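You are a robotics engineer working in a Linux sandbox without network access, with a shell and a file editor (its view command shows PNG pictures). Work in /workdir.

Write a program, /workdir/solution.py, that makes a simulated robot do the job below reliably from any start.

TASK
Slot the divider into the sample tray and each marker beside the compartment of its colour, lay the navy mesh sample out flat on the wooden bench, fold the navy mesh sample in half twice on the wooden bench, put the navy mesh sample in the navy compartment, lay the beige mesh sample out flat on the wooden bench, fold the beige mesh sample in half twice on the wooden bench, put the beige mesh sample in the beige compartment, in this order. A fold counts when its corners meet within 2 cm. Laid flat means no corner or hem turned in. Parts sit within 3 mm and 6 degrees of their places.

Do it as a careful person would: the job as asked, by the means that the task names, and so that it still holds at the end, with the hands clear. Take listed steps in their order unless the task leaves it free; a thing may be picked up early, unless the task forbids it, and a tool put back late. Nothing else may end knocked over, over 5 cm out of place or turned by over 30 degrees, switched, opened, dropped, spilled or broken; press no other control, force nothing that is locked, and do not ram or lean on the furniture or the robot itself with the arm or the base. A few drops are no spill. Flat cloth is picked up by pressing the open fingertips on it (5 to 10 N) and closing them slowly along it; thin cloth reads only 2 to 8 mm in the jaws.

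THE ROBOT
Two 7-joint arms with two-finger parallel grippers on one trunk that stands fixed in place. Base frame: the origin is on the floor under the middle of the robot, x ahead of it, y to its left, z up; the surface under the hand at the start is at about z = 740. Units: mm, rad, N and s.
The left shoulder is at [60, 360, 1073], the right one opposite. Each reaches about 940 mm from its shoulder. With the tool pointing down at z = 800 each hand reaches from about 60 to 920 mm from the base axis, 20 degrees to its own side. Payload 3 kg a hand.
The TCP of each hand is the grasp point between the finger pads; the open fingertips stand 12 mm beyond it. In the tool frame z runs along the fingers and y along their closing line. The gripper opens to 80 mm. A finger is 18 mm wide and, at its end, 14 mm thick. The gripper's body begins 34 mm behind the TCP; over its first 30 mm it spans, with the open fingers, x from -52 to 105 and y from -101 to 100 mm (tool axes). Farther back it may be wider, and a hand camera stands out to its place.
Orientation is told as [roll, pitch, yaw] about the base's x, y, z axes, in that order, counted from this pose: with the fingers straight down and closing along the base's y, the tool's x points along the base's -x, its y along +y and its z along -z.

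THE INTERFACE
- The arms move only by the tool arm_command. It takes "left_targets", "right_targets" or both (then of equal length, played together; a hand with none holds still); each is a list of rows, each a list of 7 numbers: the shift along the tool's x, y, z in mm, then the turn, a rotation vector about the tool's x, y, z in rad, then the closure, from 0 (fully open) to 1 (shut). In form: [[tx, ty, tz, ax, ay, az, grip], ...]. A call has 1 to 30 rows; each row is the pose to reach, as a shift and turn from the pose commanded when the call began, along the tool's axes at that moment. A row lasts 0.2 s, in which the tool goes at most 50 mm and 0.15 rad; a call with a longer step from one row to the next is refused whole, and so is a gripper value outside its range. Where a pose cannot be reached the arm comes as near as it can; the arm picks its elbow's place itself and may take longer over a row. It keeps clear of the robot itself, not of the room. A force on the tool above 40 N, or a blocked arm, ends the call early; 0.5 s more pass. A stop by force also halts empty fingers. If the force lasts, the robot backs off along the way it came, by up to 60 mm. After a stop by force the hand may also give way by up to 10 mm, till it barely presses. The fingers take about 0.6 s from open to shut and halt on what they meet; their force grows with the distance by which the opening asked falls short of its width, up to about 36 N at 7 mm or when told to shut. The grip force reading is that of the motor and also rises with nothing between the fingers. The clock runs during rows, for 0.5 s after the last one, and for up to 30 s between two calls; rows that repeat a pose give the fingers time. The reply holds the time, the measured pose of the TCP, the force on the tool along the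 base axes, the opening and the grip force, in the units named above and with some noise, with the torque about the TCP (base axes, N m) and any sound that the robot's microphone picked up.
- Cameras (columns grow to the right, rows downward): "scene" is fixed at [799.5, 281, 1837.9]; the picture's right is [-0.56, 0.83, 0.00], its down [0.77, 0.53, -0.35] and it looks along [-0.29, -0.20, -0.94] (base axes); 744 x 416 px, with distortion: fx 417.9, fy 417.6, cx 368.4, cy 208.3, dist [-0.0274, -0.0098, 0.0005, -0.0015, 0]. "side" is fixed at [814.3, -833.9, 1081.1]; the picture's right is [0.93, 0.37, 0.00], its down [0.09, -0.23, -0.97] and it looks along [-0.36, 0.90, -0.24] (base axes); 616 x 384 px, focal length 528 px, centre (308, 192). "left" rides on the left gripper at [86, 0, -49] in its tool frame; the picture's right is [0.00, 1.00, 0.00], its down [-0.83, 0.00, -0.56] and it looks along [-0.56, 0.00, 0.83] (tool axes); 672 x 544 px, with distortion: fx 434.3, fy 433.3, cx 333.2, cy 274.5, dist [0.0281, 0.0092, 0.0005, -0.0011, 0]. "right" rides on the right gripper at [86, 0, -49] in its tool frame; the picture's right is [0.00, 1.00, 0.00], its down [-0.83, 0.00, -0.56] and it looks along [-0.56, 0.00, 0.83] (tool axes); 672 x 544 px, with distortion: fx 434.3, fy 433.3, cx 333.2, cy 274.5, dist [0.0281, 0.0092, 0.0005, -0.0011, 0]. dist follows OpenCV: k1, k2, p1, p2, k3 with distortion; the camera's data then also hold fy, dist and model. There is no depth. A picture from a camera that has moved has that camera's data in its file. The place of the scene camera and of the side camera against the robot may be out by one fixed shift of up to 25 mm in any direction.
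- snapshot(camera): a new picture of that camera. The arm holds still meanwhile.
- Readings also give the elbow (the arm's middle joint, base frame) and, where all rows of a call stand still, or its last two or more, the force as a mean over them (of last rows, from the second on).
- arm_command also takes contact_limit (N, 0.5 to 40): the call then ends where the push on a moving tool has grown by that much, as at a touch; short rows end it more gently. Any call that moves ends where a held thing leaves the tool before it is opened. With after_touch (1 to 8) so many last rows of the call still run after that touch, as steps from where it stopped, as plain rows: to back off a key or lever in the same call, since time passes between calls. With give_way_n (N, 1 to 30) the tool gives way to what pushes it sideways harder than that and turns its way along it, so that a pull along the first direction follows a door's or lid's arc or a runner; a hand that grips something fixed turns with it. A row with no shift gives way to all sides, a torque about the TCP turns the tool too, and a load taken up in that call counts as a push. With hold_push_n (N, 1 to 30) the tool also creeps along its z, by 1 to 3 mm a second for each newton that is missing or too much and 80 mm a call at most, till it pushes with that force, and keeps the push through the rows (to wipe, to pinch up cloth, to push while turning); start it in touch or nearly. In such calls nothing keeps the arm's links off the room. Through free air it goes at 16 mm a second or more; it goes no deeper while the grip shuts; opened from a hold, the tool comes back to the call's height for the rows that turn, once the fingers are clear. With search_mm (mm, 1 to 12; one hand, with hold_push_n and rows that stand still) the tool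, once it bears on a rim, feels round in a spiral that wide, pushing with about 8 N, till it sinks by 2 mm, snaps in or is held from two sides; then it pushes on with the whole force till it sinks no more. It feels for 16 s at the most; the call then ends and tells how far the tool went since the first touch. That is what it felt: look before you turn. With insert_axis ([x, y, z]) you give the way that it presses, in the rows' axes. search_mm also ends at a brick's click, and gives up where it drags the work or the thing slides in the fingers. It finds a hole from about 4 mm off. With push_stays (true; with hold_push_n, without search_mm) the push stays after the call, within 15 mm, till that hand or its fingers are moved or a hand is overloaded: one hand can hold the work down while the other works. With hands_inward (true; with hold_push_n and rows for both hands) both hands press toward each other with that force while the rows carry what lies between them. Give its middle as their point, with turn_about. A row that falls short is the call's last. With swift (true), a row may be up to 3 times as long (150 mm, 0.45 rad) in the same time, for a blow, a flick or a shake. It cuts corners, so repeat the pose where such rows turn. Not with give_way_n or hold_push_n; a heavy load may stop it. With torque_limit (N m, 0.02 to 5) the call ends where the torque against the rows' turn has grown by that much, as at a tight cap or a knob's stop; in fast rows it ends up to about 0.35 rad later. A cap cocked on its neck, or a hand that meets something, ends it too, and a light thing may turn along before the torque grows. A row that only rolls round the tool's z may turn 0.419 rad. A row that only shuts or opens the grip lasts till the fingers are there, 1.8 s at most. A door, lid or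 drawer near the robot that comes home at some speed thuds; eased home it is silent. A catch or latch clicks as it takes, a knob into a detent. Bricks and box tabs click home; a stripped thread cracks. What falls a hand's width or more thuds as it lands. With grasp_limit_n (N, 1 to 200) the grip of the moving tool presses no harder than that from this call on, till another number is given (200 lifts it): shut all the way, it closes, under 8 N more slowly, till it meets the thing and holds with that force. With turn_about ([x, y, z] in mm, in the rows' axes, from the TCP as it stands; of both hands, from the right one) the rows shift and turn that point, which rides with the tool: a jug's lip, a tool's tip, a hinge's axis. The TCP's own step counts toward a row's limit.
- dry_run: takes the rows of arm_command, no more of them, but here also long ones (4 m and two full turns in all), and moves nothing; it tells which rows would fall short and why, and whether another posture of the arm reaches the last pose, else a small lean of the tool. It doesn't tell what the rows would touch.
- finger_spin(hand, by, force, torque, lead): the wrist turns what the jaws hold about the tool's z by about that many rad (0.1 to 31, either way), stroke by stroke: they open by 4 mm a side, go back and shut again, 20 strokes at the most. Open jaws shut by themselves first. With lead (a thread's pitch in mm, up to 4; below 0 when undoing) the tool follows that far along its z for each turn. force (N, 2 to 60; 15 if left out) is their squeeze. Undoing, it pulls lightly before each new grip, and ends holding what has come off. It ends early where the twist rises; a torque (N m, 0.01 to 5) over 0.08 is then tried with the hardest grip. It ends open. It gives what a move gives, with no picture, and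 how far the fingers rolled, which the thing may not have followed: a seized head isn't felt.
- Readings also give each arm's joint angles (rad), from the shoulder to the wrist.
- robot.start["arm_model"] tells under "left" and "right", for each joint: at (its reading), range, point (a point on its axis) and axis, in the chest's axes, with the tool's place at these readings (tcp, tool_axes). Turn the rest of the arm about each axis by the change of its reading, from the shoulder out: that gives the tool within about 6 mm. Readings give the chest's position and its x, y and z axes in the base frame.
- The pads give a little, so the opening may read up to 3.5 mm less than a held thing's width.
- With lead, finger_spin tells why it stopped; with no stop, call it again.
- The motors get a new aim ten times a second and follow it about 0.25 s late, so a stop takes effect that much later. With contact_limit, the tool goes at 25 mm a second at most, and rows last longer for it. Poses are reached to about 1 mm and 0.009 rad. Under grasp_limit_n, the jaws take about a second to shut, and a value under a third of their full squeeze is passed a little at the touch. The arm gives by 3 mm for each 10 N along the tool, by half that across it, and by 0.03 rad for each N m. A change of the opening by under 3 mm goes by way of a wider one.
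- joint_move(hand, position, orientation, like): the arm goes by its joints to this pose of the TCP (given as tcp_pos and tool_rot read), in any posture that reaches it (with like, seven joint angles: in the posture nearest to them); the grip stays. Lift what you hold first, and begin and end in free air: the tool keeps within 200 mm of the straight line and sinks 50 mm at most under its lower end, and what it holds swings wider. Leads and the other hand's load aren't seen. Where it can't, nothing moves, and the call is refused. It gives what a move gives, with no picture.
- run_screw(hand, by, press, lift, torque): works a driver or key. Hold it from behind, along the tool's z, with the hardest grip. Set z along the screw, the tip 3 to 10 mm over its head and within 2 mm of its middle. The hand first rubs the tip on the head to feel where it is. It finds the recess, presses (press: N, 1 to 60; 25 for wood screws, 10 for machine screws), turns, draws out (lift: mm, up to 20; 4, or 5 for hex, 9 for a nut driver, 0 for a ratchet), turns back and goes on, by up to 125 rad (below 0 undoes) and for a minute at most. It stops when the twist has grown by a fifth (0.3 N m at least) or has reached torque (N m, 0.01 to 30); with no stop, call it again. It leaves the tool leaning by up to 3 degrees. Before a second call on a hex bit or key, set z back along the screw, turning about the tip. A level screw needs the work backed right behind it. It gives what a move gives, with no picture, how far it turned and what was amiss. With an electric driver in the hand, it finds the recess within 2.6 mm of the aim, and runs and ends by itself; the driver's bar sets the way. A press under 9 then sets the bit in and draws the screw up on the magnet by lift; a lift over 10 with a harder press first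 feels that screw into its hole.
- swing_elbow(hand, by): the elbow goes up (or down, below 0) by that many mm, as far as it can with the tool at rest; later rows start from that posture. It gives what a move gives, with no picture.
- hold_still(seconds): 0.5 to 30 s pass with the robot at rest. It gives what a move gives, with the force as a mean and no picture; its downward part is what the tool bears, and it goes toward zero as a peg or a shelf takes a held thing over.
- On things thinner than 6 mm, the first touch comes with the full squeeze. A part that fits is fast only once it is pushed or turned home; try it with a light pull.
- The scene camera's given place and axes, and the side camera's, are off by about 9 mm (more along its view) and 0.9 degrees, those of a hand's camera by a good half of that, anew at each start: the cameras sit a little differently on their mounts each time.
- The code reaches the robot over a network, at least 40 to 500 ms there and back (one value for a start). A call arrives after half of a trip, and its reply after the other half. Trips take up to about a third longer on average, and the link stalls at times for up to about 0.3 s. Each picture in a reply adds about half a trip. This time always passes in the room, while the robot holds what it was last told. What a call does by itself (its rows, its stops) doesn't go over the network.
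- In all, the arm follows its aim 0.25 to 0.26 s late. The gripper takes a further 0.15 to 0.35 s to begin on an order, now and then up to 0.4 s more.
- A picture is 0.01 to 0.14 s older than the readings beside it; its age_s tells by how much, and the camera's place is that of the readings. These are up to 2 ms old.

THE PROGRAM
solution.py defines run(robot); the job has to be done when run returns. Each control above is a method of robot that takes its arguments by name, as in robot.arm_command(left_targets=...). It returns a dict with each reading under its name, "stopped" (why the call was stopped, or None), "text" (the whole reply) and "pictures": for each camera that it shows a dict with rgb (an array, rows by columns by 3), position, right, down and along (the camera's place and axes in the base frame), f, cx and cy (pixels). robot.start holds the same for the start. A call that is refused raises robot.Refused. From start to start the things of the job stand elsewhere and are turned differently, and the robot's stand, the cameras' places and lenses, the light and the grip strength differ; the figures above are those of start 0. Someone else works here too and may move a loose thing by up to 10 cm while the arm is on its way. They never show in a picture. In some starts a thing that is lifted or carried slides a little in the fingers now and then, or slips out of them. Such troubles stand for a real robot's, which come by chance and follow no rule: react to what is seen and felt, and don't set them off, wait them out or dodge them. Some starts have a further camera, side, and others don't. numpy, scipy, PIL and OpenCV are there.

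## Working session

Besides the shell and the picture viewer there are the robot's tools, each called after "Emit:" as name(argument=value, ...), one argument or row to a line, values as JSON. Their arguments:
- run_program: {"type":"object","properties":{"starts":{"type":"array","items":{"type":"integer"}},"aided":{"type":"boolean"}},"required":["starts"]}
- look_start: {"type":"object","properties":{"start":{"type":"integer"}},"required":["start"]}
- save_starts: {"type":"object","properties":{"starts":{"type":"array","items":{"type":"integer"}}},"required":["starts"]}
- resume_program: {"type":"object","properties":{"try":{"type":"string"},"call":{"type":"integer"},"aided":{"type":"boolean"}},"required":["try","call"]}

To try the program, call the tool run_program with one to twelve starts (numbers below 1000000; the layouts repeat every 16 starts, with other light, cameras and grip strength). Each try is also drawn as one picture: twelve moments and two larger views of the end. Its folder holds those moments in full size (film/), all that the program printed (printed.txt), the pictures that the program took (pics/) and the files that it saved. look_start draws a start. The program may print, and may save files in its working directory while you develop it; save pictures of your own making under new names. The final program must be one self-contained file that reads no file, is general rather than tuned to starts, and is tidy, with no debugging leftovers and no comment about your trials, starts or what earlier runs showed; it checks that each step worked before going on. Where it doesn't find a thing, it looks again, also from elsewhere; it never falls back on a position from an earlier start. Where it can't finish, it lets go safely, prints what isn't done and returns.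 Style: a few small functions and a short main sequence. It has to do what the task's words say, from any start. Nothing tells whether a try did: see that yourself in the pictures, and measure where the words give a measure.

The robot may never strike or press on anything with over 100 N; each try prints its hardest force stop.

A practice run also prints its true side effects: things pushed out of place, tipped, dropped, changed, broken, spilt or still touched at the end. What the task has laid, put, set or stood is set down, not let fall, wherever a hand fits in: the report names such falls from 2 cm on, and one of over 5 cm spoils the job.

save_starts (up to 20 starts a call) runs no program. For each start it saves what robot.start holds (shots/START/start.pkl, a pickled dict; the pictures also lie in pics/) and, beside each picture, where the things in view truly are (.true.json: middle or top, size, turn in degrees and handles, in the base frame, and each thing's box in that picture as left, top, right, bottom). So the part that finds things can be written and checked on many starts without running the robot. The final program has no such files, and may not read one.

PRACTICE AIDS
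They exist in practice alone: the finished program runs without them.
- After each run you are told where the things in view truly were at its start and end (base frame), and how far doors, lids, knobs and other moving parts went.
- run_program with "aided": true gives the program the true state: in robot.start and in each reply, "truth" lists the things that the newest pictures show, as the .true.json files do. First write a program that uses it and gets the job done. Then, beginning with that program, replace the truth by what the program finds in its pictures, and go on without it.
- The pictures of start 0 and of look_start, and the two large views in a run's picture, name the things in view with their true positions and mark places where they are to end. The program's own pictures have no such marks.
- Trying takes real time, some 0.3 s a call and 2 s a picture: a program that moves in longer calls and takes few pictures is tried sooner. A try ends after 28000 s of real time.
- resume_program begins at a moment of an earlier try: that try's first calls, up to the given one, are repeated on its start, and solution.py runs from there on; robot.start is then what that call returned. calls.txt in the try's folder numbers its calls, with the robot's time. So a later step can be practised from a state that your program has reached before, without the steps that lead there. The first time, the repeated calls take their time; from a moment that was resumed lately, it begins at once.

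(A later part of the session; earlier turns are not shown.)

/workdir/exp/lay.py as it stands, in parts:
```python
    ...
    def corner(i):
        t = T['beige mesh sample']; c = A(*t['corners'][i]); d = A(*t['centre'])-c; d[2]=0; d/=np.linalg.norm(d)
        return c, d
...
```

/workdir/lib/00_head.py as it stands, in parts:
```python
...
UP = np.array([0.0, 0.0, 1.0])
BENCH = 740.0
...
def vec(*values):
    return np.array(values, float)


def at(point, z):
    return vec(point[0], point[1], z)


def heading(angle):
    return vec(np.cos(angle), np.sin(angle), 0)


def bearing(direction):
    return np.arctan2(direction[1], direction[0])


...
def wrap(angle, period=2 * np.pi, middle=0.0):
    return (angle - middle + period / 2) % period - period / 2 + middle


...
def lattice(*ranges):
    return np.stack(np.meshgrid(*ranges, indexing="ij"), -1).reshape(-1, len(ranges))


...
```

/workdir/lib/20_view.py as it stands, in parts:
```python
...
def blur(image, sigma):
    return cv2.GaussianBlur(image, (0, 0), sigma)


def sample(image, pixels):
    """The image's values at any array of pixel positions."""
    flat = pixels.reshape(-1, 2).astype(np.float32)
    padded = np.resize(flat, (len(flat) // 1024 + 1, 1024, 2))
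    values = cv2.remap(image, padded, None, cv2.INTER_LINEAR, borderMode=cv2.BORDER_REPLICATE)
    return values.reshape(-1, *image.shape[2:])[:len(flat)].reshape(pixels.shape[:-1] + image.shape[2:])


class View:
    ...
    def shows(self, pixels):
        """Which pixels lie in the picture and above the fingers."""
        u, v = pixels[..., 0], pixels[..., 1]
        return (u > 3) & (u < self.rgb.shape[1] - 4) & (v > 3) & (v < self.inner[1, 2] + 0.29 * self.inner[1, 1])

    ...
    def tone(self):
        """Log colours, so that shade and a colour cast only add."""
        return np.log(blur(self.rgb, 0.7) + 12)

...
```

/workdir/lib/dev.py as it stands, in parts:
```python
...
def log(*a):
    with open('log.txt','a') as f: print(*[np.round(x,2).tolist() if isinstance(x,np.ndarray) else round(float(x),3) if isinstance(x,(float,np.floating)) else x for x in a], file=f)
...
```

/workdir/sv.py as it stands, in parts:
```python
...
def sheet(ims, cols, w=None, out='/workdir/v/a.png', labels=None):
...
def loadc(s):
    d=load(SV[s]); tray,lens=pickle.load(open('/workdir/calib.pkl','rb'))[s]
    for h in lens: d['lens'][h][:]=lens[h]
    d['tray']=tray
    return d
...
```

View /workdir/v/a.png

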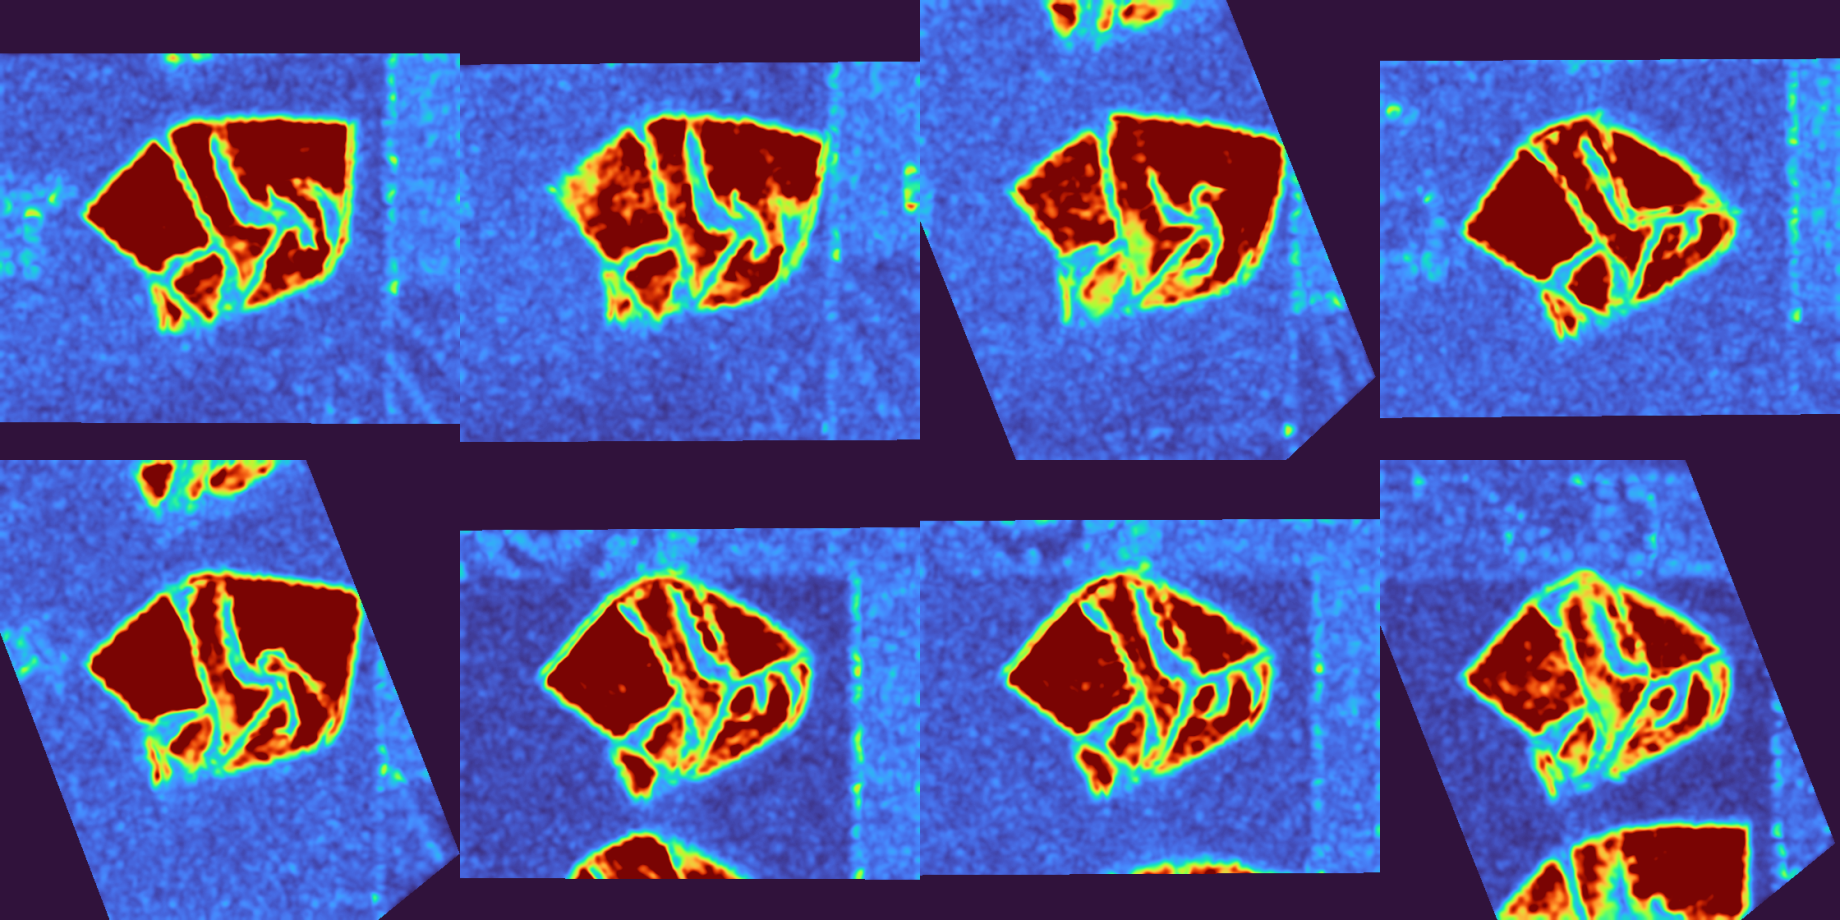

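```bash
cd /workdir; cat > lib/60_cloth.py <<'E'
# ---------------------------------------------------------------- seeing the samples

LONG, SHORT = 378.0, 291.0      # a sample's hems
PITCH = 5.6                     # from thread to thread of its weave


def grown(mask, by):
    """A mask widened by so many pixels, or narrowed if that is below 0."""
    disc = cv2.getStructuringElement(cv2.MORPH_ELLIPSE, (2 * abs(by) + 1,) * 2)
    return (cv2.dilate if by > 0 else cv2.erode)(mask.astype(np.uint8), disc) > 0


def largest(mask):
    labels, _ = ndimage.label(mask)
    return mask & (labels == np.bincount(labels[mask], minlength=1).argmax())


def unit(direction):
    return heading(bearing(direction))


class Corner(NamedTuple):
    point: np.ndarray
    legs: np.ndarray        # along its two edges; the second is a quarter turn to the left of the first
    clear: float            # how far from the corner the cloth is smooth and its edges straight


class Sample:
    """A mesh sample as one picture shows it, redrawn from straight above at a pixel for each millimetre."""

    def __init__(self, view, colour, centre, reach=330, z=BENCH + 3):
        self.origin, steps = vec(centre[0] - reach, centre[1] - reach, z), np.arange(2 * reach)
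        pixels = view.pixels(self.origin + lattice(steps, steps, [0])).reshape(2 * reach, -1, 2).astype(np.float32)
        self.seen = view.shows(pixels)
        rgb = np.clip(cv2.remap(view.rgb, pixels, None, cv2.INTER_CUBIC, borderMode=cv2.BORDER_REPLICATE), 0, 255)
        self.tone = np.log((rgb + 12) / (280 - rgb))
        self.weave, self.twist, bare = self.find_weave()
        blueness = blur(np.log((rgb[..., 2] + 12) / (rgb[..., 0] + 12)), 2)
        blue = blueness - np.median(blueness[bare] if bare.any() else blueness) > 0.4
        self.mask = self.find_mask(grown(blue, -2) if colour == "navy" else ~grown(blue, 6), bare | (blue != (colour == "navy")))
        self.area = self.mask.sum()
        if self.area:
            ring = max(cv2.findContours(self.mask.astype(np.uint8), cv2.RETR_EXTERNAL, cv2.CHAIN_APPROX_NONE)[0], key=len)[:, 0]
            run = np.r_[0, np.cumsum(np.linalg.norm(np.diff(ring, axis=0), axis=1))]
            self.outline = self.origin + np.stack([np.interp(np.arange(run[-1]), run, k) for k in (ring[:, 1], ring[:, 0], 0 * run)], 1)
            self.middle = self.origin + [*ndimage.center_of_mass(self.mask), 0]
            self.whole = self.value(ndimage.binary_erosion(self.seen, iterations=12), self.outline).min() > 0.5
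        self.corners = self.find_corners() if self.area > 2000 else []

    def value(self, image, points):
        return sample(image.astype(np.float32), (points - self.origin)[..., 1::-1])

    def find_weave(self):
        """How clearly threads cross at each pixel, their direction up to a quarter turn, and where all is smooth."""
        grey = self.tone.mean(2)
        grey -= blur(grey, 2.5)
        x, y = np.indices(grey.shape, np.float32) * np.float32(2 * np.pi / PITCH)
        angles, waves = np.arange(12, dtype=np.float32) * np.float32(np.pi / 12), []
        for angle in angles:
            phase = x * np.cos(angle) + y * np.sin(angle)
            waves.append(np.hypot(blur(grey * np.cos(phase), 4), blur(grey * np.sin(phase), 4)))
        waves = np.array(waves)
        crossed, floor = np.minimum(waves[:6], waves[6:]), np.sort(waves, 0)[3]
        noise = np.percentile(floor[self.seen], 30)
        twist = np.angle(np.tensordot(np.exp(4j * angles[:6]), crossed ** 2, 1)) / 4
        return blur(crossed.max(0), 2) / (blur(floor, 3) + 1.3 * noise) * self.seen, twist, self.seen & (waves.max(0) < 5 * noise)

    def find_mask(self, coloured, other):
        """The largest woven patch of the right colour, out to the sharpest edge round it."""
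        woven = grown(grown(coloured & (self.weave > 3), -4), 4)
        patch = largest(ndimage.binary_fill_holes(grown(woven, 14)))
        inside = grown(patch, -14) & coloured
        outside = ~grown(patch, 10) | (other & ~grown(inside, 4)) | ~self.seen
        smooth = blur(self.tone, 1.6)
        slope = np.hypot(*(np.linalg.norm(np.gradient(smooth, axis=k), axis=2) for k in (0, 1)))
        cost = (np.sqrt(slope / slope.max()) * 60000).astype(np.uint16)
        return largest(flood(cost, grown(inside, -4), outside))

    def find_corners(self):
        """The square corners of the outline whose edges run with the weave, the clearest first."""
        ring, corners = self.outline, []
        ahead, behind = np.roll(ring, -25, 0) - ring, np.roll(ring, 25, 0) - ring
        bend = np.linalg.norm(ahead + behind, axis=1) * self.value(self.mask, ring + (ahead + behind) / 4)
        for i in np.flatnonzero((bend > 22) & (bend == ndimage.maximum_filter1d(bend, 50, mode="wrap"))):
            sides = [ring[(i + way * np.arange(6, 120)) % len(ring)] for way in (1, -1)]
            legs = np.array([unit(side[25:40].mean(0) - side[:15].mean(0)) for side in sides])
            if np.cross(*legs)[2] < 0:
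                legs, sides = legs[::-1], sides[::-1]
            normals = np.cross(UP, legs)[:, :2]
            if abs(legs[0] @ legs[1]) > 0.3:
                continue
            point = at(np.linalg.solve(normals, [normal @ side[:30, :2].mean(0) for normal, side in zip(normals, sides)]), ring[0, 2])
            legs = np.array([heading(bearing(legs.sum(0)) + turn) for turn in (-np.pi / 4, np.pi / 4)])
            twist = self.twist[tuple((point + legs.sum(0) * 20 - self.origin)[:2].astype(int).clip(0, len(self.twist) - 1))]
            straight = [np.argmax(np.r_[abs(np.cross(leg, side - point)[:, 2]) > 3 + np.arange(114) / 8, True]) + 6
                        for leg, side in zip(legs, sides)]
            steps = lattice(*[np.arange(12, 120, 4)] * 2)
            rough = self.value(self.weave, point + steps @ legs) < 2.4
            if abs(wrap(twist - bearing(legs[0]), np.pi / 2)) < 0.2:
                corners.append(Corner(point, legs, min(*straight, steps[rough].sum(1).min(initial=120))))
        return sorted(corners, key=lambda corner: -corner.clear)


def flood(cost, inside, outside):
    """Where the flood from inside arrives first, when both floods rise through the costs."""
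    for level in np.percentile(cost[~inside & ~outside], np.linspace(4, 100, 25)) if inside.any() else ():
        low = (cost <= level)
        for _ in range(6):
            inside = inside | (grown(inside, 1) & low & ~outside)
            outside = outside | (grown(outside, 1) & low & ~inside)
    return inside
E
cat >> sv.py <<'E'
def draw(m):
    t=m.tone; im=np.clip((280*np.exp(t)-12)/(1+np.exp(t)),0,255); im=np.clip((im-im[m.seen].mean())*1.3+140,0,255).astype(np.uint8); im[~m.seen]//=3
    P=lambda p:(int(round(p[1]-m.origin[1])),int(round(p[0]-m.origin[0])))
    if m.area:
        for p in m.outline[::2]: im[P(p)[::-1]]=(255,0,0)
    for c in m.corners:
        for l in c.legs: cv2.line(im,P(c.point),P(c.point+l*c.clear),(0,255,0),1)
        cv2.putText(im,str(int(c.clear)),P(c.point+c.legs.sum(0)*25),0,0.6,(255,255,0),2)
    return im
E
cat > t9.py <<'E'
exec(open('/workdir/sv.py').read())
import time
ims=[];L=[]
for s,n,k in ((3,'beige','A'),(12,'beige','A'),(12,'beige','C'),(18,'beige','A'),(15,'beige','C'),(0,'navy','A'),(12,'navy','A'),(23,'navy','C'),(6,'beige','A'),(27,'beige','C'),(29,'beige','B'),(9,'navy','A')):
    d=loadc(s); v=d[n+k]; c=d['truth'][n+' mesh sample']['centre']; t=time.time()
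    m=Sample(v,n,c,240); T=np.array(d['truth'][n+' mesh sample']['corners'])
    print(round(time.time()-t,2),m.area,m.whole,[(c.point-T[np.linalg.norm(T-c.point,axis=1).argmin()]).round(1).tolist() for c in m.corners])
    ims+= [draw(m)]
sheet(ims,4,480)
E
python3 t9.py
```

```text
0.2 60504 True [[0.5, 0.8, 1.0], [0.2, 0.1, 1.0], [5.5, -1.3, -7.0]]
0.27 60203 True [[-2.2, 1.3, 1.0], [4.4, -0.9, -8.0], [-1.5, 0.9, 1.0]]
0.28 58241 False [[0.2, 1.9, 1.0]]
0.18 53103 True [[3.4, -0.3, 0.0], [6.9, 0.4, -8.0]]
0.15 60137 False [[-0.1, 2.2, 1.0], [-0.4, -1.9, 1.0], [4.6, -1.8, -8.0]]
0.16 55548 True [[1.0, -0.9, 1.0], [7.6, -1.8, -12.0]]
0.16 55014 True [[-2.1, 1.8, 1.0], [3.9, 0.3, -12.0]]
0.15 53242 True [[0.9, 2.0, 1.0], [-21.6, -15.1, -12.0], [-10.2, 33.6, -12.0]]
0.16 60321 True [[0.3, -2.1, 1.0], [0.5, -0.3, 1.0], [6.0, -4.5, -8.0]]
0.16 60569 True [[-0.4, -2.5, 1.0], [-2.8, -1.5, 1.0], [4.1, -2.6, -8.0]]
0.15 60147 True [[0.7, 0.1, 1.0], [0.1, -1.6, 1.0], [5.4, -0.6, -8.0]]
0.15 55599 True [[2.0, 0.3, 1.0], [8.9, -0.4, -12.0]]
```

View /workdir/v/a.png

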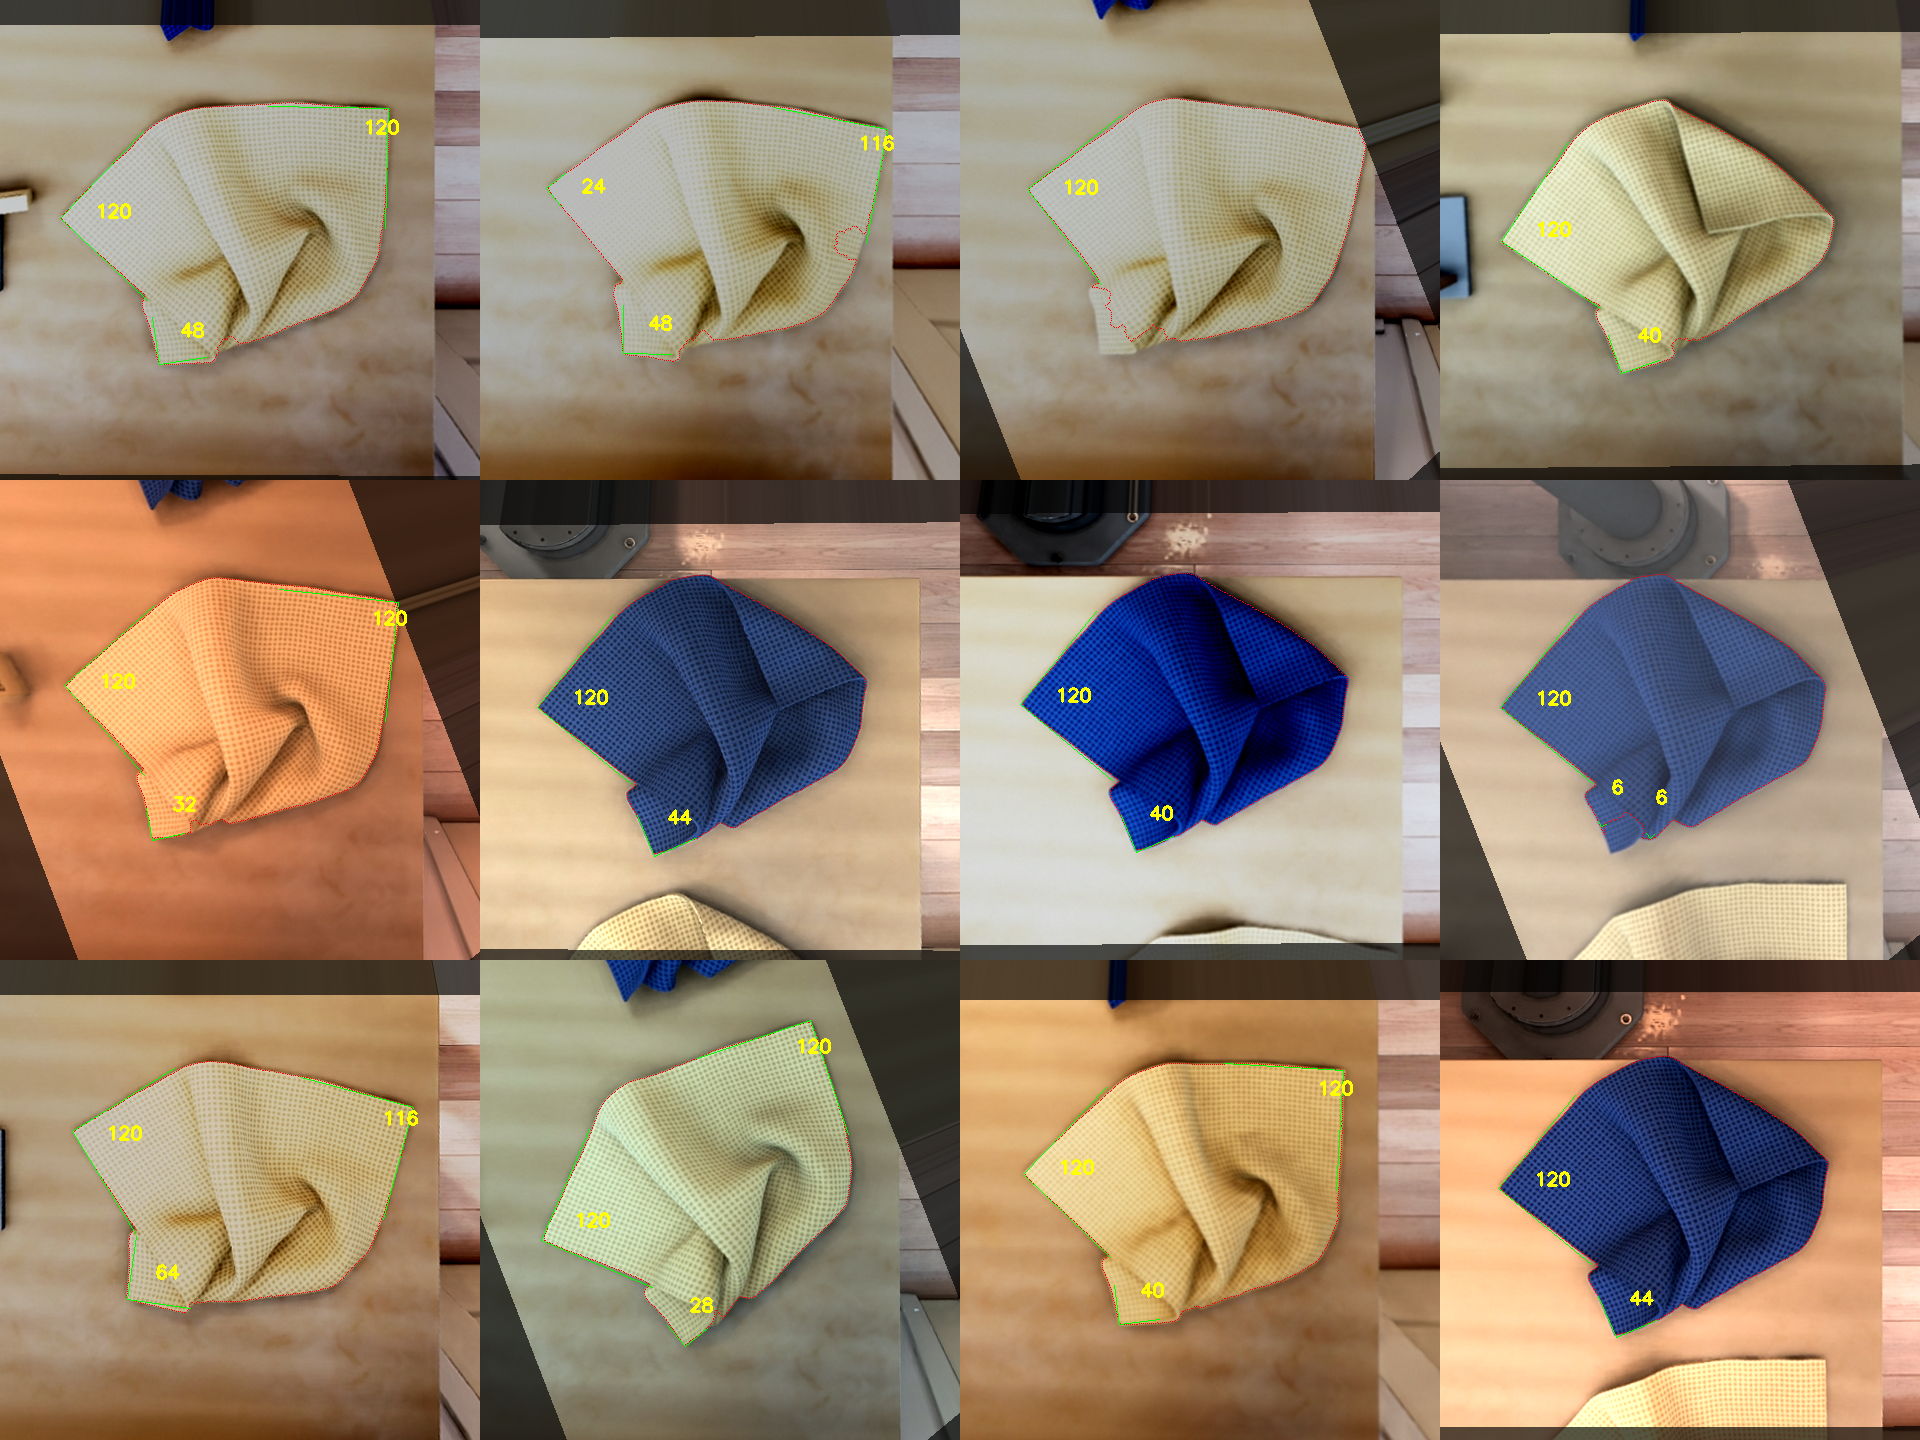

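```bash
cd /workdir; cat t1.py | head -30; python3 - <<'E'
p='lib/60_cloth.py'; s=open(p).read()
s=s.replace('''    clear: float            # how far from the corner the cloth is smooth and its edges straight
''','''    clear: float            # how far from the corner the cloth is smooth and its edges straight
    run: int                # its place along the outline, which runs anticlockwise
''')
s=s.replace('''        rgb = np.clip(cv2.remap(view.rgb, pixels, None, cv2.INTER_CUBIC, borderMode=cv2.BORDER_REPLICATE), 0, 255)
''','''        rgb = blur(view.rgb, 0.4 * view.inner[0, 0] / np.linalg.norm(view.place - at(centre, z)))
        rgb = np.clip(cv2.remap(rgb, pixels, None, cv2.INTER_CUBIC, borderMode=cv2.BORDER_REPLICATE), 0, 255)
''')
s=s.replace('''            legs = np.array([unit(side[25:40].mean(0) - side[:15].mean(0)) for side in sides])
            if np.cross(*legs)[2] < 0:
                legs, sides = legs[::-1], sides[::-1]
''','''            legs = np.array([unit(side[25:40].mean(0) - side[:15].mean(0)) for side in sides])
            assert np.cross(*legs)[2] > -0.5
''')
s=s.replace("np.arange(12, 120, 4)] * 2","np.arange(14, 120, 4)] * 2").replace("steps @ legs) < 2.4","steps @ legs) < 2")
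s=s.replace("min(initial=120))))","min(initial=120)), i))")
open(p,'w').write(s)
E
python3 t9.py
```

```text
exec(open('/workdir/sv.py').read())
log=print
import time
def calib(d):
    c=at(d['truth']['sample tray']['centre'],740)
    V=[d[k] for k in ('ovR','t1','t2','t3')]
    seeds=[TRAY.fit([v],*TRAY.hunt([v],c[None],np.eye(3)[None],[8,8,4,0.01,0.01,0.02]),range(6),signed=True) for v in V]
    c2,a2=TRAY.fit(V,c,np.eye(3),[0,1,2,5],[d['lens']['right']],True,seeds)
    V=[d['lt1']]
    seeds=[TRAY.fit([v],*TRAY.hunt([v],c2[None],a2[None],[8,8,4,0.01,0.01,0.02]),range(6),signed=True) for v in V]
    TRAY.fit(V,c2,a2,[],[d['lens']['left']],True,seeds)
    return c2,a2
if __name__=='__main__':
  out={}
  for s in sorted(SV):
    d=load(SV[s]); t=time.time()
    p=tray_in(d['ovR']); print(s,(p[0]-at(d['truth']['sample tray']['centre'],740)).round(1),np.degrees(turn_of(p[1])).round(1),time.time()-t)
    out[s]=(calib(d),d['lens'])
  pickle.dump(out,open('calib.pkl','wb'))
0.18 60491 True [[0.5, 0.8, 1.0], [0.2, 0.1, 1.0], [5.5, -1.3, -7.0]]
0.15 60180 True [[-1.5, 0.9, 1.0], [-2.2, 1.3, 1.0], [4.5, -0.9, -8.0]]
0.14 58273 False [[0.2, 1.7, 1.0], [-2.0, -3.7, 1.0]]
0.14 53140 True [[3.4, -0.2, 0.0], [7.0, 0.4, -8.0]]
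0.15 60166 False [[-0.1, 2.2, 1.0], [-0.4, -1.7, 1.0], [4.5, -1.8, -8.0]]
0.15 55540 True [[1.0, -0.9, 1.0], [7.6, -1.8, -12.0]]
0.14 55020 True [[-2.1, 1.8, 1.0], [3.9, 0.2, -12.0]]
0.14 53273 True [[0.9, 2.0, 1.0], [-20.3, -14.6, -12.0], [-10.0, 33.4, -12.0]]
0.14 60314 True [[0.2, -2.0, 1.0], [0.6, -0.2, 1.0], [5.9, -4.5, -8.0]]
0.14 60567 True [[-0.4, -2.5, 1.0], [-2.8, -1.5, 1.0], [3.9, -2.7, -8.0]]
0.15 60116 True [[0.3, -0.4, 1.0], [0.1, -1.5, 1.0], [5.5, -0.6, -8.0]]
0.14 55596 True [[2.0, 0.3, 1.0], [8.9, -0.4, -12.0]]
```

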